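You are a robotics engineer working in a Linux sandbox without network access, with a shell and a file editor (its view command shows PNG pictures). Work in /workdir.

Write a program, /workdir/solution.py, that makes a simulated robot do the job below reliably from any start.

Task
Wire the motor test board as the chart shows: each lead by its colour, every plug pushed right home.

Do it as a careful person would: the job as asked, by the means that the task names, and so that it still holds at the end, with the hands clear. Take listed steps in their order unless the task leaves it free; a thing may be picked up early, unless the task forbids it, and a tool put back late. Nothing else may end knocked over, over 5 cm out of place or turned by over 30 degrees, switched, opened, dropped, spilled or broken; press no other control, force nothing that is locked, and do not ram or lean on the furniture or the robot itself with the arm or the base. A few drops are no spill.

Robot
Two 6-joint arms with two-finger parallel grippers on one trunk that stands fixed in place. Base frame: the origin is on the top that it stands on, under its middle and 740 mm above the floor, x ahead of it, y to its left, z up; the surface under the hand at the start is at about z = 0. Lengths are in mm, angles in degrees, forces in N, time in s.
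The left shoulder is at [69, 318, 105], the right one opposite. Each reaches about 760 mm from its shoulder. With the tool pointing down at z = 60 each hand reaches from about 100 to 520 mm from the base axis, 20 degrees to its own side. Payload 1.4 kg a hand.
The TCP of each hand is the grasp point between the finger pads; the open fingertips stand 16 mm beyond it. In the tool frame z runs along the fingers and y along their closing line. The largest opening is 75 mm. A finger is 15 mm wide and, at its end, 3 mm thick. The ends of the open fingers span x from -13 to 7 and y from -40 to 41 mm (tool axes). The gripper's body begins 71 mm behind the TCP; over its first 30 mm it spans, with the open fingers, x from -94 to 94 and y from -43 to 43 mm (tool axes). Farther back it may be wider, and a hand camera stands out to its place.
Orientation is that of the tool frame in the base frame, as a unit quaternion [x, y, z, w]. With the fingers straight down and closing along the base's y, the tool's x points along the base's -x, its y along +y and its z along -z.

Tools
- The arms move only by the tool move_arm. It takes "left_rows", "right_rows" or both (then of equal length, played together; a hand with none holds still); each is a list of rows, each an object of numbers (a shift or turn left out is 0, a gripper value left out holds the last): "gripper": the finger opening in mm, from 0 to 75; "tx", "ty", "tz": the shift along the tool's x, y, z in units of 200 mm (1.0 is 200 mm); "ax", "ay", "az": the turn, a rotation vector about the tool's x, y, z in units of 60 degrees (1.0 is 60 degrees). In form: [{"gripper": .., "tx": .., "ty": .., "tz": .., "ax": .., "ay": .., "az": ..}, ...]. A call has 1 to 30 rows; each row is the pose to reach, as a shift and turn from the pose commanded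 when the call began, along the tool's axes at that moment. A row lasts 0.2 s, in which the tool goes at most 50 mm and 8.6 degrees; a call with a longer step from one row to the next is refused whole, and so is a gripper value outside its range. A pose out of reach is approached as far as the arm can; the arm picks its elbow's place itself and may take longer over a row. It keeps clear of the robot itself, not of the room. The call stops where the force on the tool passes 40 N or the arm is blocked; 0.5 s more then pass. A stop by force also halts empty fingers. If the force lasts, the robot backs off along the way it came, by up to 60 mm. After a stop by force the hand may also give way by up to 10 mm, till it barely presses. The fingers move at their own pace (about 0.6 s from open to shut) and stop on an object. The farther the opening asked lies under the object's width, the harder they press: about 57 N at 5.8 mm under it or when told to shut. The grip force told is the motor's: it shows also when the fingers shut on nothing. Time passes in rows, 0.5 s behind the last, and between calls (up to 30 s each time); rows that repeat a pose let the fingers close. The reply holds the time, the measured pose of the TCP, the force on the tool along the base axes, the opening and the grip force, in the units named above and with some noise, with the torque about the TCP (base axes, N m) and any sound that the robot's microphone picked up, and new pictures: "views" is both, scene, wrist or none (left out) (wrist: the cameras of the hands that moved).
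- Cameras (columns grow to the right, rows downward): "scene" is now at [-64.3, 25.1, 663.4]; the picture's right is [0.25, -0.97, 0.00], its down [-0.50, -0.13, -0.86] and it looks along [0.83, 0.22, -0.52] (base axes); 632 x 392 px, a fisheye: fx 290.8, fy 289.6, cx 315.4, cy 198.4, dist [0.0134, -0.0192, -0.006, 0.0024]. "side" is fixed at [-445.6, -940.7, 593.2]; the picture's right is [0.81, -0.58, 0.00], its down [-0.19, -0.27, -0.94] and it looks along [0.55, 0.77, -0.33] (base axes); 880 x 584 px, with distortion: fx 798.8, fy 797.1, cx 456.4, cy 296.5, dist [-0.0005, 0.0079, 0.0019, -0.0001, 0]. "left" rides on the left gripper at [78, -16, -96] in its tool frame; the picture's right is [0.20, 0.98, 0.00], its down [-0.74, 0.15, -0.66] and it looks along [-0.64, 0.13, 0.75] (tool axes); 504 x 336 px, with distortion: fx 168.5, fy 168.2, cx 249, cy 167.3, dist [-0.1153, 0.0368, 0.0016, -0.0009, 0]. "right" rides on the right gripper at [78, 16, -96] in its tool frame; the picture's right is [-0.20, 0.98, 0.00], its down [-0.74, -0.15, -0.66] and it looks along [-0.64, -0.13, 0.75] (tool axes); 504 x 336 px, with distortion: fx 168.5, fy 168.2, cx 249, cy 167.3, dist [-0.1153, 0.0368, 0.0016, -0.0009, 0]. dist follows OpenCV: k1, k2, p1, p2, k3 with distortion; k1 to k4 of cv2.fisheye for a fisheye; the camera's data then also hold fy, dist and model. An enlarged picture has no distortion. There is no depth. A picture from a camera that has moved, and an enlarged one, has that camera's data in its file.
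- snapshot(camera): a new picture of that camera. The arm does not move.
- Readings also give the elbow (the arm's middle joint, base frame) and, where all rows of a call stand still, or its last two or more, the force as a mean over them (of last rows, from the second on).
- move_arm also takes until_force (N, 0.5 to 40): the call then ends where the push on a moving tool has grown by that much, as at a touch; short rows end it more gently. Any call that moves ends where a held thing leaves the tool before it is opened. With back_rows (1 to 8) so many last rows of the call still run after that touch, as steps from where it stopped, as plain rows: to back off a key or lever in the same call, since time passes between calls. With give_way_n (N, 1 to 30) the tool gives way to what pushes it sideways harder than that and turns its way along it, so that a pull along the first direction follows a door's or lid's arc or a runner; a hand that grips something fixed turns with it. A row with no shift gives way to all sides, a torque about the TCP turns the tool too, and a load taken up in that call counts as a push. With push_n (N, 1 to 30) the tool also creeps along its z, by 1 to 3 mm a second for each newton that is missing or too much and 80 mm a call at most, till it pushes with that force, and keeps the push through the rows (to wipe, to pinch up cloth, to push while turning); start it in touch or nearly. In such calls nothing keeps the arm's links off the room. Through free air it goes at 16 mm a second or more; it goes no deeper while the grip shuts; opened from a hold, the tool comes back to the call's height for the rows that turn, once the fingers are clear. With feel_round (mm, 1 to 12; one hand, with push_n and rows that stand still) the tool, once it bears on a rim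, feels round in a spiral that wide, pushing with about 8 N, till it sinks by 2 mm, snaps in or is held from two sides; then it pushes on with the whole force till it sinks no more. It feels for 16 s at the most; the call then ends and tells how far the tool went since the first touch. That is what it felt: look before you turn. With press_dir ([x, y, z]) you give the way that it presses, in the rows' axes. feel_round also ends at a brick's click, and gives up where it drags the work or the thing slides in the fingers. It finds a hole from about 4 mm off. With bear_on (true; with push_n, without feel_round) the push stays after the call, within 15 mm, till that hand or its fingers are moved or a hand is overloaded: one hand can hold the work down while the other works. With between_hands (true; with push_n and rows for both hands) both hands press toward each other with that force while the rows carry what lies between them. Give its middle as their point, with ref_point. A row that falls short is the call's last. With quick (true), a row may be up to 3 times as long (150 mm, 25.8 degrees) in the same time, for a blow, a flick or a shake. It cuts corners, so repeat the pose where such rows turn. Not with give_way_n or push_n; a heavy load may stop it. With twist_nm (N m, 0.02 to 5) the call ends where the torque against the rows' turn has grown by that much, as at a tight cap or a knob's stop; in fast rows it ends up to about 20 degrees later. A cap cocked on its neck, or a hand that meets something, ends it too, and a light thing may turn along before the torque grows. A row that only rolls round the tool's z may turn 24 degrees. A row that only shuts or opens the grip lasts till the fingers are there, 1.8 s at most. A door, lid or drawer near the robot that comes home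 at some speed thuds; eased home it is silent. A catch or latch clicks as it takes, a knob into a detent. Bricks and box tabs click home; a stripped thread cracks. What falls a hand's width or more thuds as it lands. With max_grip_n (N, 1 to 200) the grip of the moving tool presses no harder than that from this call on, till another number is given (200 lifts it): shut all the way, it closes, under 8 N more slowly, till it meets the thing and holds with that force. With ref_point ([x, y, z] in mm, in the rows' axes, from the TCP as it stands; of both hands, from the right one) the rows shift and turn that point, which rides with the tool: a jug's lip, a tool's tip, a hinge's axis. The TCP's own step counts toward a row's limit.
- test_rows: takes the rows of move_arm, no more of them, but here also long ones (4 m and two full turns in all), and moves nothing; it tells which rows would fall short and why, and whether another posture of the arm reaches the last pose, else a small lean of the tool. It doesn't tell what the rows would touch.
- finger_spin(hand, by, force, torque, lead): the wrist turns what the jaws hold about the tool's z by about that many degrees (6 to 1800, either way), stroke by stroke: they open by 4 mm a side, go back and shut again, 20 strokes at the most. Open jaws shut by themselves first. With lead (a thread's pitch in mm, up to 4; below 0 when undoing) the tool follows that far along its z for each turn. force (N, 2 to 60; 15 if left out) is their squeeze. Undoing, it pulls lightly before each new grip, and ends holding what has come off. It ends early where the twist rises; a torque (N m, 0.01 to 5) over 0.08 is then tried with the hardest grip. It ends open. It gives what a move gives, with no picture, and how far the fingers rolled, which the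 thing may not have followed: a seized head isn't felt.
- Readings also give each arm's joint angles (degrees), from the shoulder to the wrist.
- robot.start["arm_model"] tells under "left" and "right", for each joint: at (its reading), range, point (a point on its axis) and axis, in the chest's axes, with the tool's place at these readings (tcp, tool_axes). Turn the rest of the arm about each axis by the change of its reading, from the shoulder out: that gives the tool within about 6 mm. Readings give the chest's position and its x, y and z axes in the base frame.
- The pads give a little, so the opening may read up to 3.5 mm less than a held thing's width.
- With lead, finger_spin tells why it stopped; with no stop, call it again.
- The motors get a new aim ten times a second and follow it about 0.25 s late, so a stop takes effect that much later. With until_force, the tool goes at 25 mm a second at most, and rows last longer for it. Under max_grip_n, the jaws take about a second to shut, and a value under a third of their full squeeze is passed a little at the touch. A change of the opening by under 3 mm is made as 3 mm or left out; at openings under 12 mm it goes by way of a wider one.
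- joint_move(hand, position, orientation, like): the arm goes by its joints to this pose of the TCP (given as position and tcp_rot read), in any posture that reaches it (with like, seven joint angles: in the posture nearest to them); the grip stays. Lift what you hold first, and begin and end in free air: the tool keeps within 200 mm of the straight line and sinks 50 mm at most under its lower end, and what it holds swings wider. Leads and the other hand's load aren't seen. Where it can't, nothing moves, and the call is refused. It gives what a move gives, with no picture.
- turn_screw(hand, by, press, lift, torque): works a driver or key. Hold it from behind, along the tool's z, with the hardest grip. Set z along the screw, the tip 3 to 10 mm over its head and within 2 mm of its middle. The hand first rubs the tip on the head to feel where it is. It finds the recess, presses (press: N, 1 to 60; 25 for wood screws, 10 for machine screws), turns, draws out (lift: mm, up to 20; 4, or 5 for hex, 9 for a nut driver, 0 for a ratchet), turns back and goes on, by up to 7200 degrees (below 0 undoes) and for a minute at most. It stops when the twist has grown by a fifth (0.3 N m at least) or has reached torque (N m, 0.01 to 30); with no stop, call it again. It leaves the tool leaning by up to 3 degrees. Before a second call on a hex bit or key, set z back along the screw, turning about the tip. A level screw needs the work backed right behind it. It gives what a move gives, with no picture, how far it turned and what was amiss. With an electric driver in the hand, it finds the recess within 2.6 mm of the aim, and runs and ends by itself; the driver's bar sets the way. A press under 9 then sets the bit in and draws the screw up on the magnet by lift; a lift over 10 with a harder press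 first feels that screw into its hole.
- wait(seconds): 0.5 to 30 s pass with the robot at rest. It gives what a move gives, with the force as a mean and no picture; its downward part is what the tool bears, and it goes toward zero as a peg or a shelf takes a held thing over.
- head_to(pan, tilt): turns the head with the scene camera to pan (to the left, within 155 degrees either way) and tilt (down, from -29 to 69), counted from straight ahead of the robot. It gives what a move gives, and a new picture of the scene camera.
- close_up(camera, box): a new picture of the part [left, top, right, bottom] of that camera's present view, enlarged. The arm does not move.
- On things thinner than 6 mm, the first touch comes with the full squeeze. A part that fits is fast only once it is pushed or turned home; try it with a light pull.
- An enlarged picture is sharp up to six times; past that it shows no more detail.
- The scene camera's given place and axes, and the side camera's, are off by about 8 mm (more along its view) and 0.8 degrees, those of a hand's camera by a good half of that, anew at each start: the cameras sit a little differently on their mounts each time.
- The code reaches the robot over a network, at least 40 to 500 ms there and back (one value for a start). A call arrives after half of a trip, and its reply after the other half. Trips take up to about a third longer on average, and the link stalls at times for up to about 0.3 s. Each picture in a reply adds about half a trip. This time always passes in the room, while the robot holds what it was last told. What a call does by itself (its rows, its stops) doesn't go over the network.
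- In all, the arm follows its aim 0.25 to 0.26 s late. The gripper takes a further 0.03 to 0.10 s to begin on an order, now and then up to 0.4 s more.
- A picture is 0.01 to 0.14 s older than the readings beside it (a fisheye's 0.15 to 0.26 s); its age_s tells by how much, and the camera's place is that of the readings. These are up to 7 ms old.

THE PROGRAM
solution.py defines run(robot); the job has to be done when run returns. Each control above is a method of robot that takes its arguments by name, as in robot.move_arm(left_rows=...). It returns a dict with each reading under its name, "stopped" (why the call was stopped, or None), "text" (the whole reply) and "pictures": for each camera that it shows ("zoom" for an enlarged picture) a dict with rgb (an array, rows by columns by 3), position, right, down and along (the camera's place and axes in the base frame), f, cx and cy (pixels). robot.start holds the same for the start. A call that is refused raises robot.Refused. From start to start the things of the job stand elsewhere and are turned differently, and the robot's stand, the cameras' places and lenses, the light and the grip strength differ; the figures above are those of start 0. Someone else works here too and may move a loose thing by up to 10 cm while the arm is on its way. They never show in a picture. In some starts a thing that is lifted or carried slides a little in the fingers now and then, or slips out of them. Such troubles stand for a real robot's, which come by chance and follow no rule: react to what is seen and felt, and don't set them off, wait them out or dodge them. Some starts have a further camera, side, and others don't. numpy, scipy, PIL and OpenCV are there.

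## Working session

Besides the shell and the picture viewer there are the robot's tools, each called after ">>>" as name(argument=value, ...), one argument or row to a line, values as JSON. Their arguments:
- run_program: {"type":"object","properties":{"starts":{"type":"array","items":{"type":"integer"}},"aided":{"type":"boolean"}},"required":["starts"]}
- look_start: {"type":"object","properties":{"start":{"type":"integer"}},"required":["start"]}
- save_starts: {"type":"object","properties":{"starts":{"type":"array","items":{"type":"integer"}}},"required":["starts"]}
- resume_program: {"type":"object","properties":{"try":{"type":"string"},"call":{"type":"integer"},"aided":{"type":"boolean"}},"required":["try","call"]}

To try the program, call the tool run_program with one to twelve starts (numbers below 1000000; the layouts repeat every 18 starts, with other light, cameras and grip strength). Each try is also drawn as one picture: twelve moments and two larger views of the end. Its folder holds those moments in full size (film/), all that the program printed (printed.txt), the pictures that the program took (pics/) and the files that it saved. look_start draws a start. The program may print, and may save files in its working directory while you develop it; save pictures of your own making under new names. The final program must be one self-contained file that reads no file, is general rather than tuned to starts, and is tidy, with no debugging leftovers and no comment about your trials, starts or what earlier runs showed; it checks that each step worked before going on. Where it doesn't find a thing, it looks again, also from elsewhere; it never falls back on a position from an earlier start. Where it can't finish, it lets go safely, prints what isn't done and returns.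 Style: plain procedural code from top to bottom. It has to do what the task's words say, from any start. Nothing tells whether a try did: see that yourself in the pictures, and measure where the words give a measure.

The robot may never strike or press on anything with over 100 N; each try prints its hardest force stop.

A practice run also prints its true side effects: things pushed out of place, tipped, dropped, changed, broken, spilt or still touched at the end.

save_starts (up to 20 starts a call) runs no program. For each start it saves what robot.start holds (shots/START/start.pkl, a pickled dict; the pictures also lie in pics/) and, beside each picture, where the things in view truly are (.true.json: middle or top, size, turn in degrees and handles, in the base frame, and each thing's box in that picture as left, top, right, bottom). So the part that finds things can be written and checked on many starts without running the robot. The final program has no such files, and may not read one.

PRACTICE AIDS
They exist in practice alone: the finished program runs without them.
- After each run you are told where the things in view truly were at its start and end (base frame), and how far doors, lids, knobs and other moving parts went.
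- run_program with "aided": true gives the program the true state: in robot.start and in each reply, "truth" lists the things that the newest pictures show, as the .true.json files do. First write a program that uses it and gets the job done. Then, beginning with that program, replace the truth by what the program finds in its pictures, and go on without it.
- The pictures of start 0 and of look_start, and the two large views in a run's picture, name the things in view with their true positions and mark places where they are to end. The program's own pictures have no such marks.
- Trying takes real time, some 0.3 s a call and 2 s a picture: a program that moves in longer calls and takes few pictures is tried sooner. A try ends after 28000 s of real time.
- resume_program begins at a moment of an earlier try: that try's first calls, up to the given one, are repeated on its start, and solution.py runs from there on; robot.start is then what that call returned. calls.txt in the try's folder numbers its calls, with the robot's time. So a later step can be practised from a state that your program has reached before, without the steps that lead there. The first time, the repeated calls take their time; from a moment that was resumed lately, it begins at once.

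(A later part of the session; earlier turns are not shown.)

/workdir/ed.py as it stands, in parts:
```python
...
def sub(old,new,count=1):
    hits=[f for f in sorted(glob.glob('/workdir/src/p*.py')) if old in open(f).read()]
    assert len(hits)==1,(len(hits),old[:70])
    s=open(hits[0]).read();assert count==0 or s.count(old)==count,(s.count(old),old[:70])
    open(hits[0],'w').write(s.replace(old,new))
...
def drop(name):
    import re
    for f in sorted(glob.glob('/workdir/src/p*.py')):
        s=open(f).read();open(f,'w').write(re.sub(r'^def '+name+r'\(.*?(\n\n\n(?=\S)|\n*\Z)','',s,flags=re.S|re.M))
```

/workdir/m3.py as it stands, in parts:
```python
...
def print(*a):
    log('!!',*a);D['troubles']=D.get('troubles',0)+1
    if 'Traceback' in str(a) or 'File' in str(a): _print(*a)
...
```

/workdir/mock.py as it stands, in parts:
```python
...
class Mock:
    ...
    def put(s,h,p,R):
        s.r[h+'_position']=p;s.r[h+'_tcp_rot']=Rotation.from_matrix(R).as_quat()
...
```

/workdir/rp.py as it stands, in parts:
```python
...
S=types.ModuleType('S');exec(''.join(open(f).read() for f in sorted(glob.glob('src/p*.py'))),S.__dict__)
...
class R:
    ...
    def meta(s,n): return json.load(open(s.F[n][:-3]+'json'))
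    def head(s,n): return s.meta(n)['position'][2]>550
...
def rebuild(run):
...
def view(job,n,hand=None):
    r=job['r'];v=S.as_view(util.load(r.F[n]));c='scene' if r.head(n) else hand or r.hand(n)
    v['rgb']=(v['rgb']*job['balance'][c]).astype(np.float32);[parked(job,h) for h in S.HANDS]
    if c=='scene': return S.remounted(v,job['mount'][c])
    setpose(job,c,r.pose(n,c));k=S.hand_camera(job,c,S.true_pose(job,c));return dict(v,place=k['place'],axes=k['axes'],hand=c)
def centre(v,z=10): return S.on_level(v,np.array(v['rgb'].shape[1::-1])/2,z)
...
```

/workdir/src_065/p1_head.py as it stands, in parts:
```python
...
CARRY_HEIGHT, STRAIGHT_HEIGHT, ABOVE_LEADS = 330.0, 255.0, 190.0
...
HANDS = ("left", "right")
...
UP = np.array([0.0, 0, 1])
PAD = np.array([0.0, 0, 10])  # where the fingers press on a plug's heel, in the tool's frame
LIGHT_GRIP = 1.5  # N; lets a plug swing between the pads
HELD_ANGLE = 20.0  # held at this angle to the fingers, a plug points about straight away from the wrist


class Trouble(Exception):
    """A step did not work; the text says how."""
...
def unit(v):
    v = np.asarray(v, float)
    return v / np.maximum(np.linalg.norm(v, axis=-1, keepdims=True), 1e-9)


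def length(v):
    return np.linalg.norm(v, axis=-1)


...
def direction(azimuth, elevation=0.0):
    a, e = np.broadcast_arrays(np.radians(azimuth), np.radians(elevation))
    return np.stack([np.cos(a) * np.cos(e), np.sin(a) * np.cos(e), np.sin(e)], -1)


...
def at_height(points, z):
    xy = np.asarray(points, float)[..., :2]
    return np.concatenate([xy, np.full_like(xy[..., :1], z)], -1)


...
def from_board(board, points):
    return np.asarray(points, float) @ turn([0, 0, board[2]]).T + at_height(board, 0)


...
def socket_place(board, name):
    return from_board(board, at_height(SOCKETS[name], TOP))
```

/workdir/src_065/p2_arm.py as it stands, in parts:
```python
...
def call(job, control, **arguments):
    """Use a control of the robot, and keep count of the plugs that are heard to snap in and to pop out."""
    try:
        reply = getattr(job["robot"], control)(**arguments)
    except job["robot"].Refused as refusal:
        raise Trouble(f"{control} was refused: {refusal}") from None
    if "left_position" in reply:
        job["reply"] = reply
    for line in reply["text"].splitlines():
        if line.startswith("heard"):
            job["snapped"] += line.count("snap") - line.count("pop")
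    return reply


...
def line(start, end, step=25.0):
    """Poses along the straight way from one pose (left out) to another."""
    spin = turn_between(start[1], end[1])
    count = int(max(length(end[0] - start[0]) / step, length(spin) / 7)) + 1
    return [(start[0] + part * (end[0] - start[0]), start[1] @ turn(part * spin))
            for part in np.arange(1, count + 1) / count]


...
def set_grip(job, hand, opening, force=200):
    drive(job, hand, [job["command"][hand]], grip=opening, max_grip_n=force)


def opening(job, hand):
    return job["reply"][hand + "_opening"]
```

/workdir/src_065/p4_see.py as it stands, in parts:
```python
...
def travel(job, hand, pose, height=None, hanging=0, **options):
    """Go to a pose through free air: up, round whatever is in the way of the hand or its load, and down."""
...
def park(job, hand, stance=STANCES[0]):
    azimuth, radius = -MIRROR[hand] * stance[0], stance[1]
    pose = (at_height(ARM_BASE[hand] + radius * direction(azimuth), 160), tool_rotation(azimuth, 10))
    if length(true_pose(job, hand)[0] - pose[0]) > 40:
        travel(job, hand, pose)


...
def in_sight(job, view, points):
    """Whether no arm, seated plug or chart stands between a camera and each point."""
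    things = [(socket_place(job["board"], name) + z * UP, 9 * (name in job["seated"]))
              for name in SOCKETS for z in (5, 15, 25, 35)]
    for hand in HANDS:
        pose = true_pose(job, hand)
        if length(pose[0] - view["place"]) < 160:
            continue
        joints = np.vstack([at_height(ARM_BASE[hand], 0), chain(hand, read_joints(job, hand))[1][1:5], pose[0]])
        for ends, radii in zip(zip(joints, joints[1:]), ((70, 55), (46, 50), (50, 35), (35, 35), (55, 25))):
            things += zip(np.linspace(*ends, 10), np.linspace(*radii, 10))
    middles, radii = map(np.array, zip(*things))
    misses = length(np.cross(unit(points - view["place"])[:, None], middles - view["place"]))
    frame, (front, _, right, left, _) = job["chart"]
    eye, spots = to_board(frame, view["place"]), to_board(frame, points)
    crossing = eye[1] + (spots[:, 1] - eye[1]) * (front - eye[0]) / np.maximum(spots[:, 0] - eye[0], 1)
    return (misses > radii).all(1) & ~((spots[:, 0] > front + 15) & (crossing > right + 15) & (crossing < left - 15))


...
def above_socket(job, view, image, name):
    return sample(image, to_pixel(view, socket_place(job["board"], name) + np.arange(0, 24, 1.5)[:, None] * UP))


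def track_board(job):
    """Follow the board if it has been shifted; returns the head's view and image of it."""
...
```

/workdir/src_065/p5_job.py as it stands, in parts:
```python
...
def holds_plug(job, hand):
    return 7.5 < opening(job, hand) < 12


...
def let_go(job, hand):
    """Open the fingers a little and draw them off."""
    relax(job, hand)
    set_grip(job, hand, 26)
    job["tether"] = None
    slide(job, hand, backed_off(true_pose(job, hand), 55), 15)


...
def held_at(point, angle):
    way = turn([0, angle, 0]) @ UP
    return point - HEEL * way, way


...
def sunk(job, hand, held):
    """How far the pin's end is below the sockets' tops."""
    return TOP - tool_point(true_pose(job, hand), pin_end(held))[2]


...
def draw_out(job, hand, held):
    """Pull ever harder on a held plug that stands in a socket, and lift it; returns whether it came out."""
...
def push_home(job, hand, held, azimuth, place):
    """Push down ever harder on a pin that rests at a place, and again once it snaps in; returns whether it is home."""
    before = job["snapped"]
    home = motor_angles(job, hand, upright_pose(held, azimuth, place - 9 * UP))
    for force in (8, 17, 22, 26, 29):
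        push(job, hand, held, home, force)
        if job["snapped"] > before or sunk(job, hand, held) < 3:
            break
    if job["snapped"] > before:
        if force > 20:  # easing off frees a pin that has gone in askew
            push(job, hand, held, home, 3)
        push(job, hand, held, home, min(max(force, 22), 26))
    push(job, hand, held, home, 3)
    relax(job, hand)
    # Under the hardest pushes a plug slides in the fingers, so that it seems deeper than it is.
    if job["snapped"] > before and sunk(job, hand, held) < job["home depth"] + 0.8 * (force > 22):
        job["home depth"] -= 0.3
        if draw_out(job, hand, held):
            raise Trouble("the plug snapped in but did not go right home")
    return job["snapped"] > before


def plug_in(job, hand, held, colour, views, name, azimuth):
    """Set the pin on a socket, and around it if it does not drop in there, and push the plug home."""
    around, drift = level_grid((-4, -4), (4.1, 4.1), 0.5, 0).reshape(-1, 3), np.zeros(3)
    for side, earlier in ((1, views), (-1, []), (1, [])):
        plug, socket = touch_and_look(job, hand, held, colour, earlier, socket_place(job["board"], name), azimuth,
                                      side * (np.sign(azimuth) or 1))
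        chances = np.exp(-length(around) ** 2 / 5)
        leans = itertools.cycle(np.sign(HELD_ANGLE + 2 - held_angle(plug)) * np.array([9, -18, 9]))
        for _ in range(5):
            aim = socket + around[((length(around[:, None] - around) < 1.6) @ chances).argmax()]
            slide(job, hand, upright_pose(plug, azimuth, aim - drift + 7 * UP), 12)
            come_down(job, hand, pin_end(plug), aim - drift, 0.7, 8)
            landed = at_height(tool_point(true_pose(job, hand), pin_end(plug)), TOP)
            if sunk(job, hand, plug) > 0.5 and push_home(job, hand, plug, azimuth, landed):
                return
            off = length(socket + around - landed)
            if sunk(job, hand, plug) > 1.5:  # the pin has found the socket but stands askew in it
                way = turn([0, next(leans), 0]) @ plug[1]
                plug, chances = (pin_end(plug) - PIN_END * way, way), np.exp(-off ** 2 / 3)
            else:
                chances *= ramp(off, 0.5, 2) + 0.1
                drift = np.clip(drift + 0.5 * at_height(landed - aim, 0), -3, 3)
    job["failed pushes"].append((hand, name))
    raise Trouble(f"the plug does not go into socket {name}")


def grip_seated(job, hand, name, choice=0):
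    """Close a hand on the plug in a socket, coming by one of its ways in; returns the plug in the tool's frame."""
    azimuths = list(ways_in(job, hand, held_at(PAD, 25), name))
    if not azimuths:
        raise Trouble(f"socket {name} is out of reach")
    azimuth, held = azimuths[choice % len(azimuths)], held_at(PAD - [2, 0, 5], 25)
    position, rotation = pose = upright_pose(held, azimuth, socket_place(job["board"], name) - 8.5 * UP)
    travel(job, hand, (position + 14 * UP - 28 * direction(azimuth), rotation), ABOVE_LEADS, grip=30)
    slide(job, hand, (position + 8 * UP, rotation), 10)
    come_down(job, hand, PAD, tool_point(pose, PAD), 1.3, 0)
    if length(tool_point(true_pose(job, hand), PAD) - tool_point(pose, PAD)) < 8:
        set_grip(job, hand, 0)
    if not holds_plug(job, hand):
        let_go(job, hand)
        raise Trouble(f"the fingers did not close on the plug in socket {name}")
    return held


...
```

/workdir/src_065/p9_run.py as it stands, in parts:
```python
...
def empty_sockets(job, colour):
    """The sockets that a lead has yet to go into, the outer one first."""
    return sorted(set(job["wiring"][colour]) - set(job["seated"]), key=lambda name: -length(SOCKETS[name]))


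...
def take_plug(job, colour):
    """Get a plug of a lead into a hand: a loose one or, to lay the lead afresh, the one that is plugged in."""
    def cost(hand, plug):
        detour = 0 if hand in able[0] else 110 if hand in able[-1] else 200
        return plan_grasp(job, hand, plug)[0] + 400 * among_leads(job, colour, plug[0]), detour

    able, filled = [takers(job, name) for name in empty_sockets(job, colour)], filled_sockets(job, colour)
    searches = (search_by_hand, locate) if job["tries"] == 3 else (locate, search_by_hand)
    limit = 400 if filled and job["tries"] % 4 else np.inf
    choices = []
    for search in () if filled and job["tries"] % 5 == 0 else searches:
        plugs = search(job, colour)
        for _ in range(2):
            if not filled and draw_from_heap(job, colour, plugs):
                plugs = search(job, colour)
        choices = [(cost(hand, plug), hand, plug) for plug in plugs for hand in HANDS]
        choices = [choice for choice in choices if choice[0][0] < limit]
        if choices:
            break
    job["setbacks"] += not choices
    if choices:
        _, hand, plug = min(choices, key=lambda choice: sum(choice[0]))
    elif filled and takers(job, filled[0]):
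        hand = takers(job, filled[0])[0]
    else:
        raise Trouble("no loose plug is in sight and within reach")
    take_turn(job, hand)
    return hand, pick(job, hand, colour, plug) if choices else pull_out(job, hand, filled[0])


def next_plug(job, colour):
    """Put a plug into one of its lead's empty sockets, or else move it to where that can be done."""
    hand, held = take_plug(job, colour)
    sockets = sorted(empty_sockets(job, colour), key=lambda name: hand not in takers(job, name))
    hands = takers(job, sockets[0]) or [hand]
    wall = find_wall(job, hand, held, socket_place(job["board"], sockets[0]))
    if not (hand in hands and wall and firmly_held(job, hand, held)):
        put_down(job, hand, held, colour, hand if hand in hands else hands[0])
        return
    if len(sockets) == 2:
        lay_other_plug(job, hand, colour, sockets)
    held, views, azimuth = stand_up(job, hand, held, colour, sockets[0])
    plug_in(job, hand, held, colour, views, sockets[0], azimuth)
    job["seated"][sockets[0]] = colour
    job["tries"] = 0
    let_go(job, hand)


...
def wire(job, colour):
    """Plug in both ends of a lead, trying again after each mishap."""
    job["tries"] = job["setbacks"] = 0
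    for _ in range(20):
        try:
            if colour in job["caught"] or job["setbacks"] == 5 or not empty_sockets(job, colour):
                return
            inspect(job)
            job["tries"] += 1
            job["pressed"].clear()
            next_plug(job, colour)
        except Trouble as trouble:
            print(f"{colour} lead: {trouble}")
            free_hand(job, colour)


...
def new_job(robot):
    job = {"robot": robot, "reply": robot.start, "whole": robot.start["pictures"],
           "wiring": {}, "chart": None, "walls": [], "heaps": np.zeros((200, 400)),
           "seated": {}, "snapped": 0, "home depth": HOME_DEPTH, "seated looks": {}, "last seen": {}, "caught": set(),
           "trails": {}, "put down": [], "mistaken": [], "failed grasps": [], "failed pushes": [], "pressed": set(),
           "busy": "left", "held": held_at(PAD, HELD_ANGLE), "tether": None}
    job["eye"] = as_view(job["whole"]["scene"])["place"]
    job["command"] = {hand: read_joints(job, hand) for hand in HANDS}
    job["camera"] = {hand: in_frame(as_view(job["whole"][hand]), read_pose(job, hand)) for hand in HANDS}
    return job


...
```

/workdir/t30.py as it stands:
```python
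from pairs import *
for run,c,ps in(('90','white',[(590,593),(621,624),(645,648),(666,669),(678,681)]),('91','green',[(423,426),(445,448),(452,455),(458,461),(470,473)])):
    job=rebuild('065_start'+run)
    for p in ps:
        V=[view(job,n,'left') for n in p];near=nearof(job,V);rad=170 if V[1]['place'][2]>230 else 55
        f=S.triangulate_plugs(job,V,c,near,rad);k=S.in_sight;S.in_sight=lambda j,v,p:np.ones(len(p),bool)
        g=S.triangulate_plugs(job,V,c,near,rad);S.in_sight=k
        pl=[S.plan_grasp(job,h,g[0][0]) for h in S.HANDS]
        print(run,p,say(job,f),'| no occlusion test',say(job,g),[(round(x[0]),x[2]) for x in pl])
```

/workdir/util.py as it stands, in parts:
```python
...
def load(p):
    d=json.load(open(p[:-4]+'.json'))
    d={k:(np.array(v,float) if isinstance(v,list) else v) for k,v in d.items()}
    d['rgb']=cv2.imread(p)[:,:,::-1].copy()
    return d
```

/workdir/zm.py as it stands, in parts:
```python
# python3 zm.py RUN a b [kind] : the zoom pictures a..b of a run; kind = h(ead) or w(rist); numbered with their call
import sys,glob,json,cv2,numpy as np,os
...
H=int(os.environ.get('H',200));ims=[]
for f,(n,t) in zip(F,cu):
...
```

View /workdir/v/a.png

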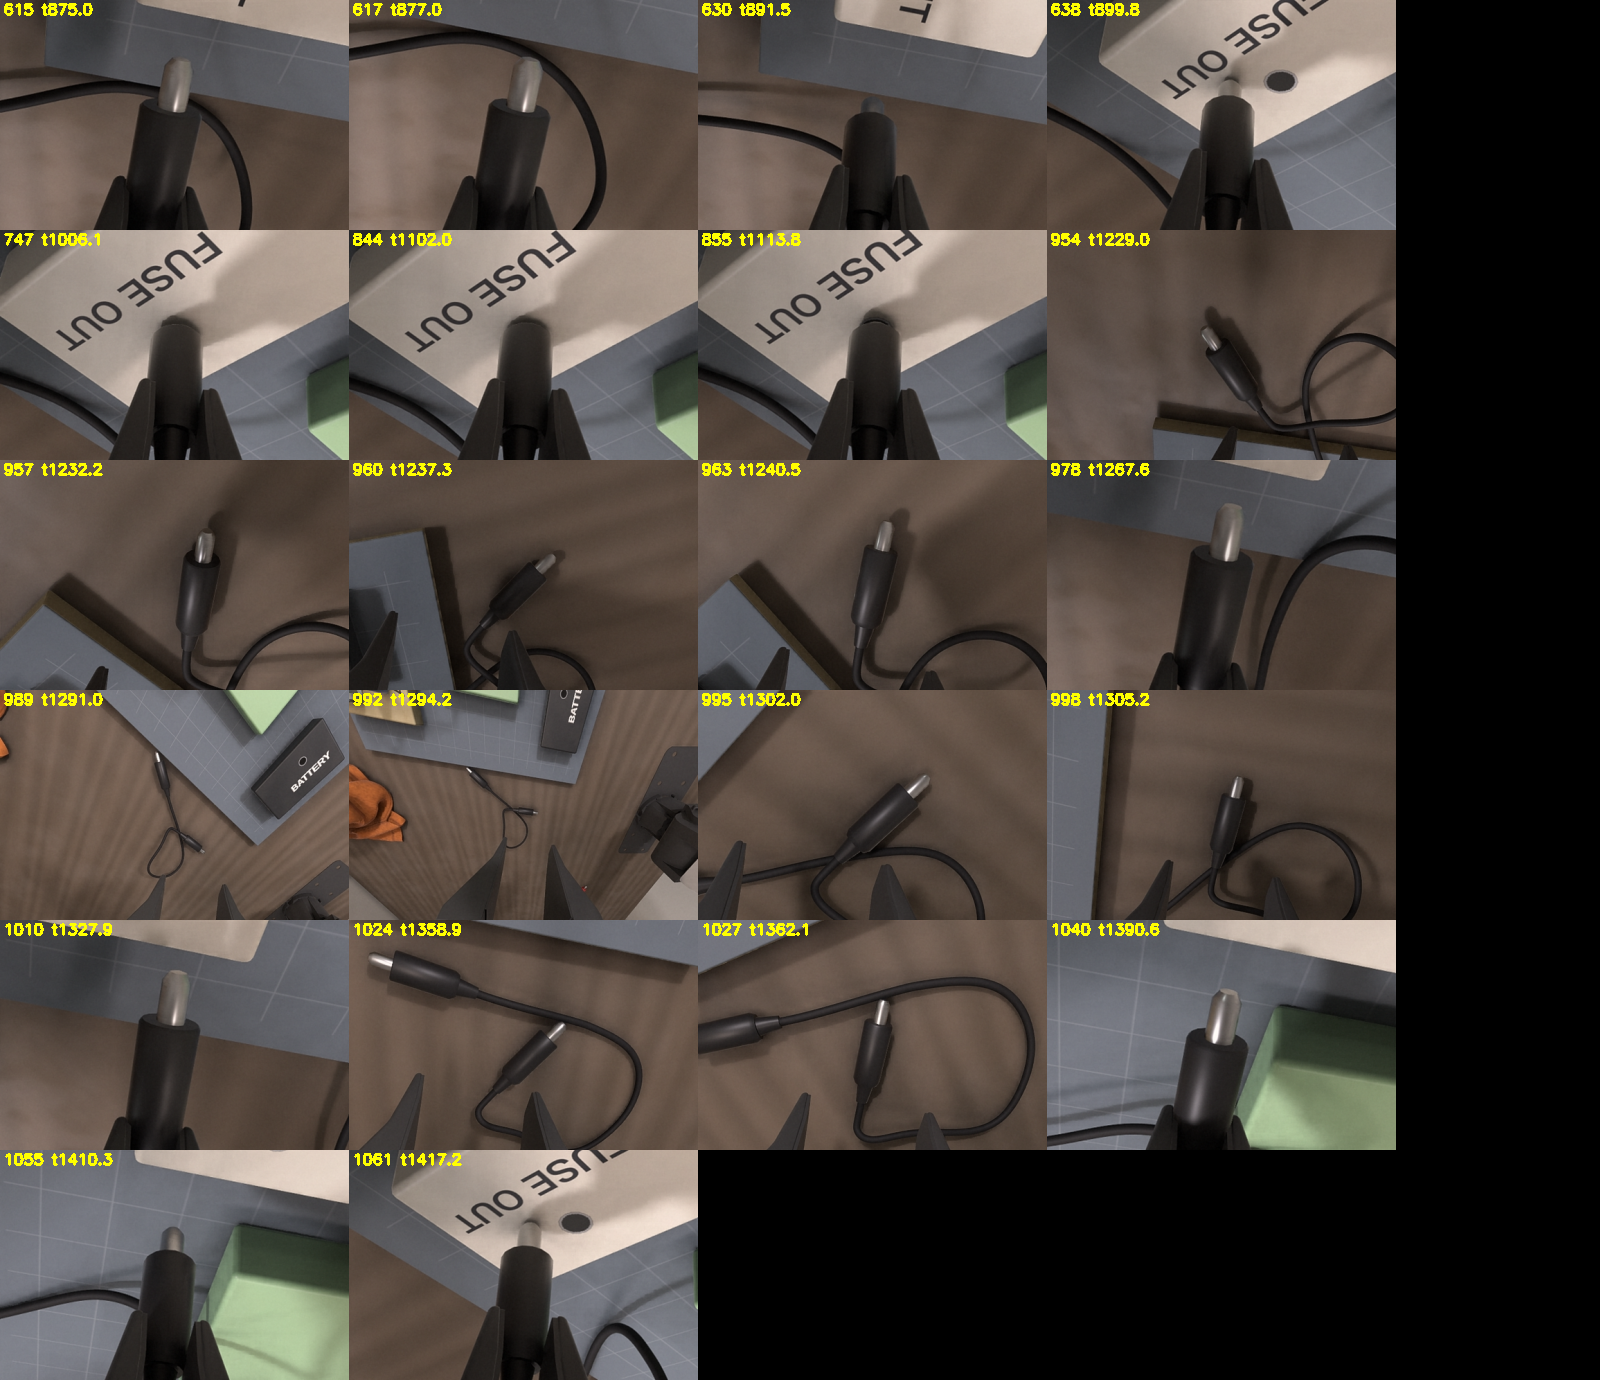

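```bash
cd /workdir && cat > t31.py <<'EOF'
from rp import *
for run in sys.argv[1:]:
    job=rebuild(run);r=job['r'];out=[]
    m0=r.meta(max(n for n in r.cu if n<job['first']))
    for n in r.cu:
        if n<job['first'] or not r.head(n): continue
        m=r.meta(n)
        if abs(m['f']/m0['f']-1)>.12 or r.calls[n][3]=='close_up' if n<len(r.calls) else False: continue
        v=view(job,n)
        if S.length((centre(v,30)-S.from_board(job['board'],[20,0,30]))[:2])>40: continue
        if len(out)>70: break
        keep=S.look_from_head;S.look_from_head=lambda *a:v;v,im=S.track_board(job);S.look_from_head=keep
        out.append((n,job['board'],{k:S.above_socket(job,v,im,k) for k in S.SOCKETS}))
    pickle.dump((job['empty looks'],out),open('v/looks_'+run+'.pkl','wb'));print(run,len(out))
EOF
export OMP_NUM_THREADS=1; (python3 t31.py 065_start80 065_start90 065_start81 065_start83 065_start85 065_start88 & python3 t31.py 065_start91 065_start82 065_start84 065_start86 065_start87 065_start89; wait); cat > t32.py <<'EOF'
import pickle,sys,numpy as np
L=lambda v:np.linalg.norm(v,axis=-1)
for run in sys.argv[1:]:
    e,out=pickle.load(open('v/looks_065_start'+run+'.pkl','rb'));print(run,[o[0] for o in out][:42])
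    for k in e: print(f'{k[:7]:7}',' '.join(f"{L(o[2][k]-e[k]).mean()*100:2.0f}" for o in out[:42]))
EOF
python3 t32.py 90 80
```

```text
065_start91 71
065_start82 29
065_start84 39
065_start86 30
065_start87 39
065_start89 27
065_start80 69
065_start90 68
065_start81 28
065_start83 37
065_start85 40
065_start88 36
90 [73, 137, 194, 222, 289, 314, 370, 434, 493, 522, 584, 600, 636, 661, 697, 720, 761, 821, 881, 964, 1031, 1095, 1154, 1172, 1191, 1208, 1224, 1240, 1256, 1273, 1291, 1308, 1325, 1343, 1345, 1360, 1374, 1391, 1414, 1428, 1446, 1463]
A        1  1  1  1  1  1  1 93 97 97 97 97 97 97 97 95 94 94 94 94 94 93 93 92 90 90 90 90 90 90 90 90 91 92 92 92 92 92 92 91 92 91
B        0 100 104 104 106 105 106 105 104 105 106 105 106 106 102 99 97 96 97 97 97 95 96 97 100 100 100 100 99 99 100 101 101 116 116 114 112 114 114 113 113 114
C        0  1  1  1 71 71 72 72 71 72 71 71 71 71 71  2  3  3  3  3  3  3  3  3  3  3  3  3  3  3  3  3  3  4  4  4  4  4  4  4  4  4
D        0  1  1  1  2 55  2  2  2  2 28 29 29 29 28  6 29 26 26 26 27 26 27 27 27 26 26 26 26 26 26 27 26 27 26 26 26 26 27 26 26 26
1        0  1  1  1  1  1  2  2 83 84 84 83 84 84 83 81 81 81 81 81 81 80 80 80 80 79 80 80 80 80 79 80 80 80 79 80 80 80 81 80 80 80
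2        0  1 108 109 109 108 109 107 109 109 109 109 108 109 108 106 103 103 104 103 104 104 104 102 101 101 101 101 102 101 103 102 101 102 101 101 102 102 103 103 103 102
3        0  2  2  1  2  2 66 67 66 66 66 67 66 66 67  5  7  7  6  6  6  6  6  6  6  6  6  6  6  7  6  6  6  6  6  6  6  6  6  6  6  6
4        0  1  1  1  1  1  3  3  3  3  3  4  3  3  3  4  5  5 22 21 21 21 21 21 21 21 21 21 21 21 20 20 20 20 20 21 20 21 20 21 21 21
POWER    0  1  2  1  1  2  2  2  2  2  2  2  2  2  2  4  6  6  6  5 74 74 73 73 73 74 74 74 73 73 73 73 73 73 73 74 73 74 75 75 74 74
BATTERY  1  1  1  1  1  1  1  2  1  1  2  1  1  1  1  9  8  8  8  9  8 93 91 91 92 92 92 93 92 92 89 89 88 88 87 89 91 88 89 90 89 91
FUSE IN  0  1  1  1  1  1  1  1  1  2  1  0  1  1  1  5  7  7  6  7  6  7 94 93 93 93 93 93 93 93 94 93 94 94 94 95 93 93 94 92 92 92
FUSE OU  0  1  1  1  1  1  1  1  1  1  1  1  0  0  1  9  9 10 10 85 81 82 83 83 83 83 83 83 82 83 83 83 80 79 79 79 80 80 80 80 82 82
80 [74, 139, 203, 267, 347, 419, 533, 593, 949, 986, 1019, 1082, 1139, 1211, 1269, 1287, 1307, 1324, 1340, 1357, 1373, 1390, 1406, 1422, 1424, 1458, 1486, 1519, 1578, 1600, 1629, 1688, 1729, 1793, 1864, 1892, 1923, 1965, 2021, 2037, 2055, 2073]
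A        0 24  1  1 91 91 92 91 92 90 90 91 91 89 91 91 91 91 91 91 91 91 91 91 91 90 91 91 91 90 90 90 90 90 91 92 93 91 92 91 91 91
B        0 97 100 100 101 100 99 100 97 98 98 95 98 97 97 98 97 97 97 97 97 98 97 97 97 96 96 96 95 97 98 98 96 97 96 98 96 97 98 98 96 96
C        1  2  1  1  1  1  1  5  3  4  4  5  5  4  5  4  5  4  4  3  4  3  4  3  3  1  2  2  2  2  2  2  2  2  2  4  4  4  5  5  4  4
D        0  1  1  1  1  1 25 25 24 24 24 24 24 24 24 24 24 24 24 24 24 24 24 24 24  1  1  1 24 24 25 25 24 24 25 25 24 24 25 25 25 25
1        0  1  1  1  1 83 82 82 82 82 82 82 83 82 83 82 82 82 82 82 82 82 82 81 82 82 82 82 80 82 81 81 82 82 82 83 82 83 83 83 83 83
2        0  1 104 104 103 104 105 104 104 103 104 103 103 103 104 104 104 104 102 102 102 102 102 103 103 104 102 102 102 104 103 103 103 101 104 104 104 104 105 105 105 105
3        0  1  1  1  2  1  1  1  1  1  1  1  2  1  2  2  2  2  2  2  2  1  1  2  1  2  2  3  2  2  3  3  4  4  5  6  6  5  6  6  6  6
4        0  1  1  1  1  1  1 21 20 20 20 20 20 21 20 20 20 20 20 20 20 20 20 20 20  3  3  3  2  3  3 20 21 20 21 21 20 20 20 20 20 20
POWER    0  1  1  1  1  1  0  1  1  1  1  1 81 81 80 81 81 81 81 81 83 83 83 83 83 81 81 81 82 80 81 81  2  2 82 84 83 82 81 81 81 81
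BATTERY  1  1  1  1  1  0  0  0  1  1  1  1  1 91 92 92 91 93 93 94 94 94 94 93 94 93 91 91 92 93 92 92 97 93 91  4  4  3 96 97 97 98
FUSE IN  0  1  0  0  1  0  0  0  2  2  2  2  2  1 97 97 96 96 95 96 96 96 95 95 95 95 95 95 96 96 95 96 95 95 95 97 98 99 98 98 98 98
FUSE OU  0  1  0  0  1  0  0  0  3  3  3 88 90 90 89 89 88 89 89 89 88 89 89 89 90 94 95 95 94 93 94 93 11 93 93 92 90 92 93 94 93 93
```

```bash
cd /workdir && cat > t33.py <<'EOF'
import pickle,sys,numpy as np
L=lambda v:np.linalg.norm(v,axis=-1)
for run in range(80,92):
    e,out=pickle.load(open(f'v/looks_065_start{run}.pkl','rb'));ev=[]
    for k in e:
        de=[L(o[2][k]-e[k]).mean() for o in out]
        for i in range(1,len(out)):
            ds=L(out[i][2][k]-out[i-1][2][k]).mean()
            if de[i-1]>.15 and ds>.45*de[i]: ev.append(f'{k}@{out[i][0]}:{de[i-1]:.2f}>{de[i]:.2f}/{ds:.2f}')
    print(run,'white',[round(float(L(out[-1][2][k]-e[k]).mean()),2) for k in 'D4'],'moved',(out[-1][1]-out[0][1]).round(),*ev[:14])
e,out=pickle.load(open(f'v/looks_065_start91.pkl','rb'));print([(o[0],*(o[1]-out[0][1]).round().astype(int).tolist()) for o,p in zip(out[1:],out) if L(o[1]-p[1])>3])
EOF
python3 t33.py
```

```text
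80 white [0.25, 0.21] moved [  2. -24.  -2.] A@203:0.24>0.01/0.24 D@1458:0.24>0.01/0.24 D@2218:0.25>0.01/0.25 4@1458:0.20>0.03/0.19 4@2218:0.20>0.00/0.20 POWER@1729:0.81>0.02/0.83 BATTERY@1892:0.91>0.04/0.91 BATTERY@2580:0.91>0.02/0.91 FUSE IN@2633:0.93>0.01/0.93 FUSE OUT@1729:0.93>0.11/1.01
81 white [0.25, 0.22] moved [0. 0. 0.] B@947:0.94>0.66/1.03 B@1004:0.63>0.54/0.38 D@357:0.20>0.01/0.20
82 white [0.24, 0.2] moved [0. 0. 0.] 3@1061:0.23>0.20/0.18 3@1078:0.20>0.19/0.16 3@1130:0.20>0.21/0.13 4@762:0.20>0.35/0.24 4@1061:0.36>0.20/0.38 4@1078:0.20>0.20/0.18
83 white [0.25, 0.18] moved [-4.  1.  1.] A@584:0.22>0.01/0.22
84 white [0.29, 0.21] moved [0. 0. 0.] D@912:0.22>0.29/0.37 4@1130:0.23>0.38/0.23 4@1440:0.37>0.21/0.20
85 white [0.26, 0.21] moved [0. 0. 0.] A@276:0.34>0.01/0.33
86 white [0.28, 0.22] moved [0. 0. 0.]
87 white [0.32, 0.26] moved [-1.  1.  0.] 4@1255:0.27>0.63/0.52 4@1553:0.63>0.26/0.50
88 white [0.29, 0.39] moved [0. 0. 0.] A@502:0.93>0.67/0.66 A@620:0.71>0.92/0.64 B@436:1.05>0.64/1.14 B@502:0.64>1.03/1.14 D@989:0.16>0.23/0.22 D@1051:0.23>0.33/0.24 1@333:0.44>0.14/0.34 3@1480:0.20>0.10/0.12 4@989:0.19>0.04/0.21 4@1480:0.23>0.40/0.29 POWER@883:0.19>0.04/0.19
89 white [0.26, 0.21] moved [0. 0. 0.] A@397:0.56>0.62/0.72 A@470:0.62>0.94/0.73
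90 white [0.26, 0.21] moved [ -9. -93. -17.] C@720:0.71>0.02/0.71 D@370:0.55>0.02/0.54 D@720:0.28>0.06/0.32 D@821:0.29>0.26/0.14 3@720:0.67>0.05/0.69
91 white [0.31, 0.06] moved [-40. 153.   5.] B@510:1.05>0.03/1.05 B@1772:0.25>0.04/0.21 B@2335:0.80>0.99/0.53 C@510:0.70>0.02/0.71 C@855:0.76>0.04/0.76 1@1088:0.26>0.84/0.77 2@510:1.10>0.01/1.10 2@1747:0.17>0.20/0.25 2@1772:0.20>0.08/0.13 3@697:0.59>0.44/0.57 3@798:0.47>0.54/0.40 3@1630:0.54>0.62/0.35 3@1747:0.64>0.06/0.59 4@577:0.66>0.11/0.58
[(510, 18, -15, -7), (1747, -38, 151, 4)]
```

```bash
cd /workdir && cat > e_.py <<'EOF'
from ed import *
sub('''    misses = length(np.cross(unit(points - view["place"])[:, None], middles - view["place"]))
''','''    rays, offsets = unit(points - view["place"]), middles - view["place"]
    passed = (length(np.cross(rays[:, None], offsets)) > radii) | (rays @ offsets.T < 0)
''')
sub('return (misses > radii).all(1) & ~(','return passed.all(1) & ~(')
drop('inspect')
put('''def note_loss(job, name):
    """Count a socket that seems empty as empty, provided that a pop has been heard since it was filled."""
    if name in job["in doubt"]:
        colour = job["seated"].pop(name)
        job["last seen"][colour] = [socket_place(job["board"], name)]
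        print(f"{colour} lead: the plug has come out of socket {name}")


def inspect(job):
    """With the hands out of the way, see where the board is and whether its plugs are still in."""
    for hand in HANDS:
        park(job, hand)
    view, image = track_board(job)
    for name, colour in list(job["seated"].items()):
        contrast = length(above_socket(job, view, image, name) - job["empty looks"][name]).mean()
        if contrast < (0.125 if colour == "white" else 0.35):
            note_loss(job, name)
    job["snapped"] = len(job["seated"])
''','track_board')
sub('''    before = job["snapped"]
    home = motor_angles''','''    before = min(job["snapped"], len(job["seated"]))
    home = motor_angles''')
sub('''                drift = np.clip(drift + 0.5 * at_height(landed - aim, 0), -3, 3)
''','''                drift = np.clip(drift + 0.5 * at_height(landed - aim, 0), -3, 3)
        if sunk(job, hand, plug) > 1.5:
            draw_out(job, hand, plug)
''')
sub('''    travel(job, hand, (position + 14 * UP - 28 * direction(azimuth), rotation), ABOVE_LEADS, grip=30)
''','''    # The fingers come down shut, so that no other lead's arch gets between them.
    travel(job, hand, (position + 14 * UP - 30 * direction(azimuth), rotation), ABOVE_LEADS, grip=0)
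    set_grip(job, hand, 30)
''')
sub('''    if not holds_plug(job, hand):
        let_go(job, hand)
        raise Trouble(f"the fingers did not close on the plug in socket {name}")
''','''    if opening(job, hand) < 5:
        note_loss(job, name)
    if not holds_plug(job, hand):
        let_go(job, hand)
        raise Trouble(f"the fingers did not close on the plug in socket {name}")
''')
sub('''    searches = (search_by_hand, locate) if job["tries"] == 3 else (locate, search_by_hand)
    limit = 400 if filled and job["tries"] % 4 else np.inf
''','''    searches = [search_by_hand] * (job["tries"] == 3) + [locate, search_by_hand]
    limit = 400 if filled and job["tries"] % 5 else np.inf
''')
sub('job["tries"] % 5 == 0 else searches','job["tries"] % 7 == 0 else searches')
sub('''    job["seated"][sockets[0]] = colour
''','''    job["seated"][sockets[0]] = colour
    job["in doubt"].discard(sockets[0])
''')
sub('''            job["snapped"] += line.count("snap") - line.count("pop")
''','''            job["snapped"] += line.count("snap") - line.count("pop")
            job["in doubt"].update(job["seated"] if "pop" in line else ())
''')
sub('''    for _ in range(20):
        try:
            if colour in job["caught"] or job["setbacks"] == 5 or not empty_sockets(job, colour):
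                return
            inspect(job)
''','''    for _ in range(20):
        hopeless = colour in job["caught"] or job["setbacks"] == 5 or job["mishaps"] >= MOST_MISHAPS
        if hopeless or not empty_sockets(job, colour):
            return
        try:
            inspect(job)
''')
sub('''            print(f"{colour} lead: {trouble}")
''','''            print(f"{colour} lead: {trouble}")
            job["mishaps"] += 1
''')
sub('"seated looks": {}, "last seen"','"in doubt": set(), "last seen"')
sub('''"held": held_at(PAD, HELD_ANGLE), "tether": None}''','''"held": held_at(PAD, HELD_ANGLE), "tether": None, "mishaps": 0}''')
sub('''about straight away from the wrist
''','''about straight away from the wrist
MOST_MISHAPS = 32
''')
EOF
python3 e_.py && ./build.sh && awk 'length>120' src/*.py; grep -n "seated looks" src/*.py; tail -30 src/p4_see.py; export OMP_NUM_THREADS=1; (python3 mock.py 053_start41 | cut -c1-200 & python3 t30.py | cut -c1-120; wait); cat mock.py | head -40
```

```text
            seen = sample(image, to_pixel(view, np.array([from_board(each, points) for each in boards])))
            return 1 - ramp(length(seen - colours), 0, 0.25).mean(1)

        board, _ = best_of(likeness, board, spread, rounds, count)
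    before, after = likeness([job["board"], board])
    if after > max(before + 0.01, 0.3) and length((board - job["board"]) * [1, 1, 2]) > 1.5:
        job["board"] = board
    return view, image


def note_loss(job, name):
    """Count a socket that seems empty as empty, provided that a pop has been heard since it was filled."""
    if name in job["in doubt"]:
        colour = job["seated"].pop(name)
        job["last seen"][colour] = [socket_place(job["board"], name)]
        print(f"{colour} lead: the plug has come out of socket {name}")


def inspect(job):
    """With the hands out of the way, see where the board is and whether its plugs are still in."""
    for hand in HANDS:
        park(job, hand)
    view, image = track_board(job)
    for name, colour in list(job["seated"].items()):
        contrast = length(above_socket(job, view, image, name) - job["empty looks"][name]).mean()
        if contrast < (0.125 if colour == "white" else 0.35):
            note_loss(job, name)
    job["snapped"] = len(job["seated"])


90 (590, 593) [([109, -189, 6], -164, -5, 0.94)] | no occlusion test [([109, -189, 6], -164, -5, 0.94)] [(387, 28), (156
90 (621, 624) [([109, -189, 6], -164, -6, 0.94)] | no occlusion test [([109, -189, 6], -164, -6, 0.94)] [(348, 28), (148
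90 (645, 648) [([104, -197, 5], -137, -12, 0.67)] | no occlusion test [([104, -197, 5], -137, -12, 0.67)] [(215, 28), (9
90 (666, 669) [([86, -188, 11], -157, -23, 0.92)] | no occlusion test [([86, -188, 11], -157, -23, 0.92)] [(7, 28), (137
90 (678, 681) [([85, -189, 10], -157, -23, 0.85)] | no occlusion test [([85, -189, 10], -157, -23, 0.85)] [(57, 28), (49
91 (423, 426) [([3, -190, 6], -152, -5, 1.09)] | no occlusion test [([3, -190, 6], -152, -5, 1.09)] [(270, 28), (255, 16
91 (445, 448) [([6, -204, 17], -130, -48, 0.71)] | no occlusion test [([6, -204, 17], -130, -48, 0.71)] [(-20, 28), (-11
91 (452, 455) [([1, -191, 7], -152, -4, 0.99)] | no occlusion test [([1, -191, 7], -152, -4, 0.99)] [(264, 28), (108, 28
91 (458, 461) [([2, -192, 6], -152, -5, 1.09)] | no occlusion test [([2, -192, 6], -152, -5, 1.09)] [(264, 28), (108, 28
91 (470, 473) [([9, -205, 15], -153, 6, 0.87), ([5, -201, 29], 8, -30, 0.38)] | no occlusion test [([9, -205, 15], -153,
053_start41 [280.6 238.    4.4] 12 12 1460 cpu 50 | yellow l112 put[ 99 320] l80 lay[ 37 165] w[ 39 104] l78 w[ 39 104] | green r80 put[ -99 -320] l80 lay[  18 -152] w[  39 -104] l79 w[  39 -104] | bl
# kinematic smoke test: python3 mock.py [run prefix]
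import sys,io,os
exec(open('off.py').read())
class Mock:
    class Refused(Exception): pass
    def __init__(s,job): s.job=job;s.r=dict(job['reply']);s.start=s.r;s.n=0;s.bad=0
    def rep(s,**k): s.n+=1;return dict(s.r,stopped=None,**{'text':''}|k)
    def put(s,h,p,R):
        s.r[h+'_position']=p;s.r[h+'_tcp_rot']=Rotation.from_matrix(R).as_quat()
    def move_arm(s,left_rows=None,right_rows=None,**k):
        h='left' if left_rows else 'right';rows=left_rows or right_rows;s.r['clock']+=.2*len(rows)+.7
        s.put(h,*pose_of(h,s.job['command'][h]))
        if 'gripper' in rows[0]: s.r[h+'_opening']=max(10.5,rows[0]['gripper'])
        return s.rep(text='heard: pop' if sys._getframe(3).f_code.co_name=='draw_out' else 'heard: snap' if sys._getframe(3).f_code.co_name=='push' and sys._getframe(4).f_code.co_name=='push_home' else '')
    def joint_move(s,hand,position,orientation,like): s.put(hand,position,Rotation.from_quat(orientation).as_matrix());return s.rep()
    def wait(s,**k): return s.rep()
    test_rows=wait
    def head_to(s,**k): return s.rep(pictures=s.job['whole'])
    def close_up(s,camera,box): return s.rep(pictures={'zoom':s.job['whole'][camera]})
def touch_and_look(job,h,held,c,v,s,az,side): travel(job,h,upright_pose(held,az,s+12*UP));return held,s
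_find,_fit,_put,_lay,_pick=find_plugs,fit_held,put_down,lay_other_plug,pick
def find_plugs(job,view,c,near,rad):
    _find(job,view,c,near,min(rad,60));return [(p,1) for p in W[c] if length(p[0]-near)<rad+100]
_tri=triangulate_plugs
def triangulate_plugs(job,views,c,near,rad):
    _tri(job,views,c,near,rad);return [(p,1) for p in W[c] if length(p[0]-near)<rad+100]
def fit_held(v,c,held,*a): return held,.5
def put_down(job,h,held,c,t):
    _put(job,h,held,c,t);p=job['last seen'][c][0];W[c]=[(p,unit(at_height(true_pose(job,h)[1]@held[1],0)))];out.append(f'put{to_board(job["board"],p)[:2].astype(int)}')
def lay_other_plug(job,h,c,s):
    _lay(job,h,c,s);p=job['last seen'][c][0];W[c]=[(p,unit(at_height(p-socket_place(job['board'],s[0]),0)))];out.append(f'lay{to_board(job["board"],p)[:2].astype(int)}')
def pick(job,h,c,p):
    held=_pick(job,h,c,p);out.append(f'{h[0]}{held_angle(held):.0f}');return held
_sw=swing
def swing(job,h,held,w,b): _sw(job,h,held,w,b);out.append(f'w{to_board(job["board"],w[0])[:2].round().astype(int)}')
_np,_tb=next_plug,track_board;once=set()
def track_board(job): b=job['board'];v=_tb(job);job['board']=b;return v
def inspect(job): [park(job,h) for h in HANDS]
def next_plug(job,c):
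    s=len(sys.argv)>2 and bool(filled_sockets(job,c)) and (d,c) not in once
```

```bash
cd /workdir && awk '$4=="joint_move"{printf "%s:%s ",$1,$2}' runs/065_start84/calls.txt; echo; awk '$4=="joint_move"{printf "%s:%s ",$1,$2}' runs/065_start90/calls.txt; echo; H=170 python3 zm.py 065_start84 280 520 hw
```

```text
4:5.8 6:10.0 46:74.1 321:442.5 385:545.2 644:974.8 
4:6.5 6:11.1 47:74.1 278:392.2 319:462.8 439:619.8 589:847.8 620:899.8 755:1151.3 902:1378.0 969:1478.5 1350:2055.3 1377:2152.2 1611:2645.0 
261 261
52
```

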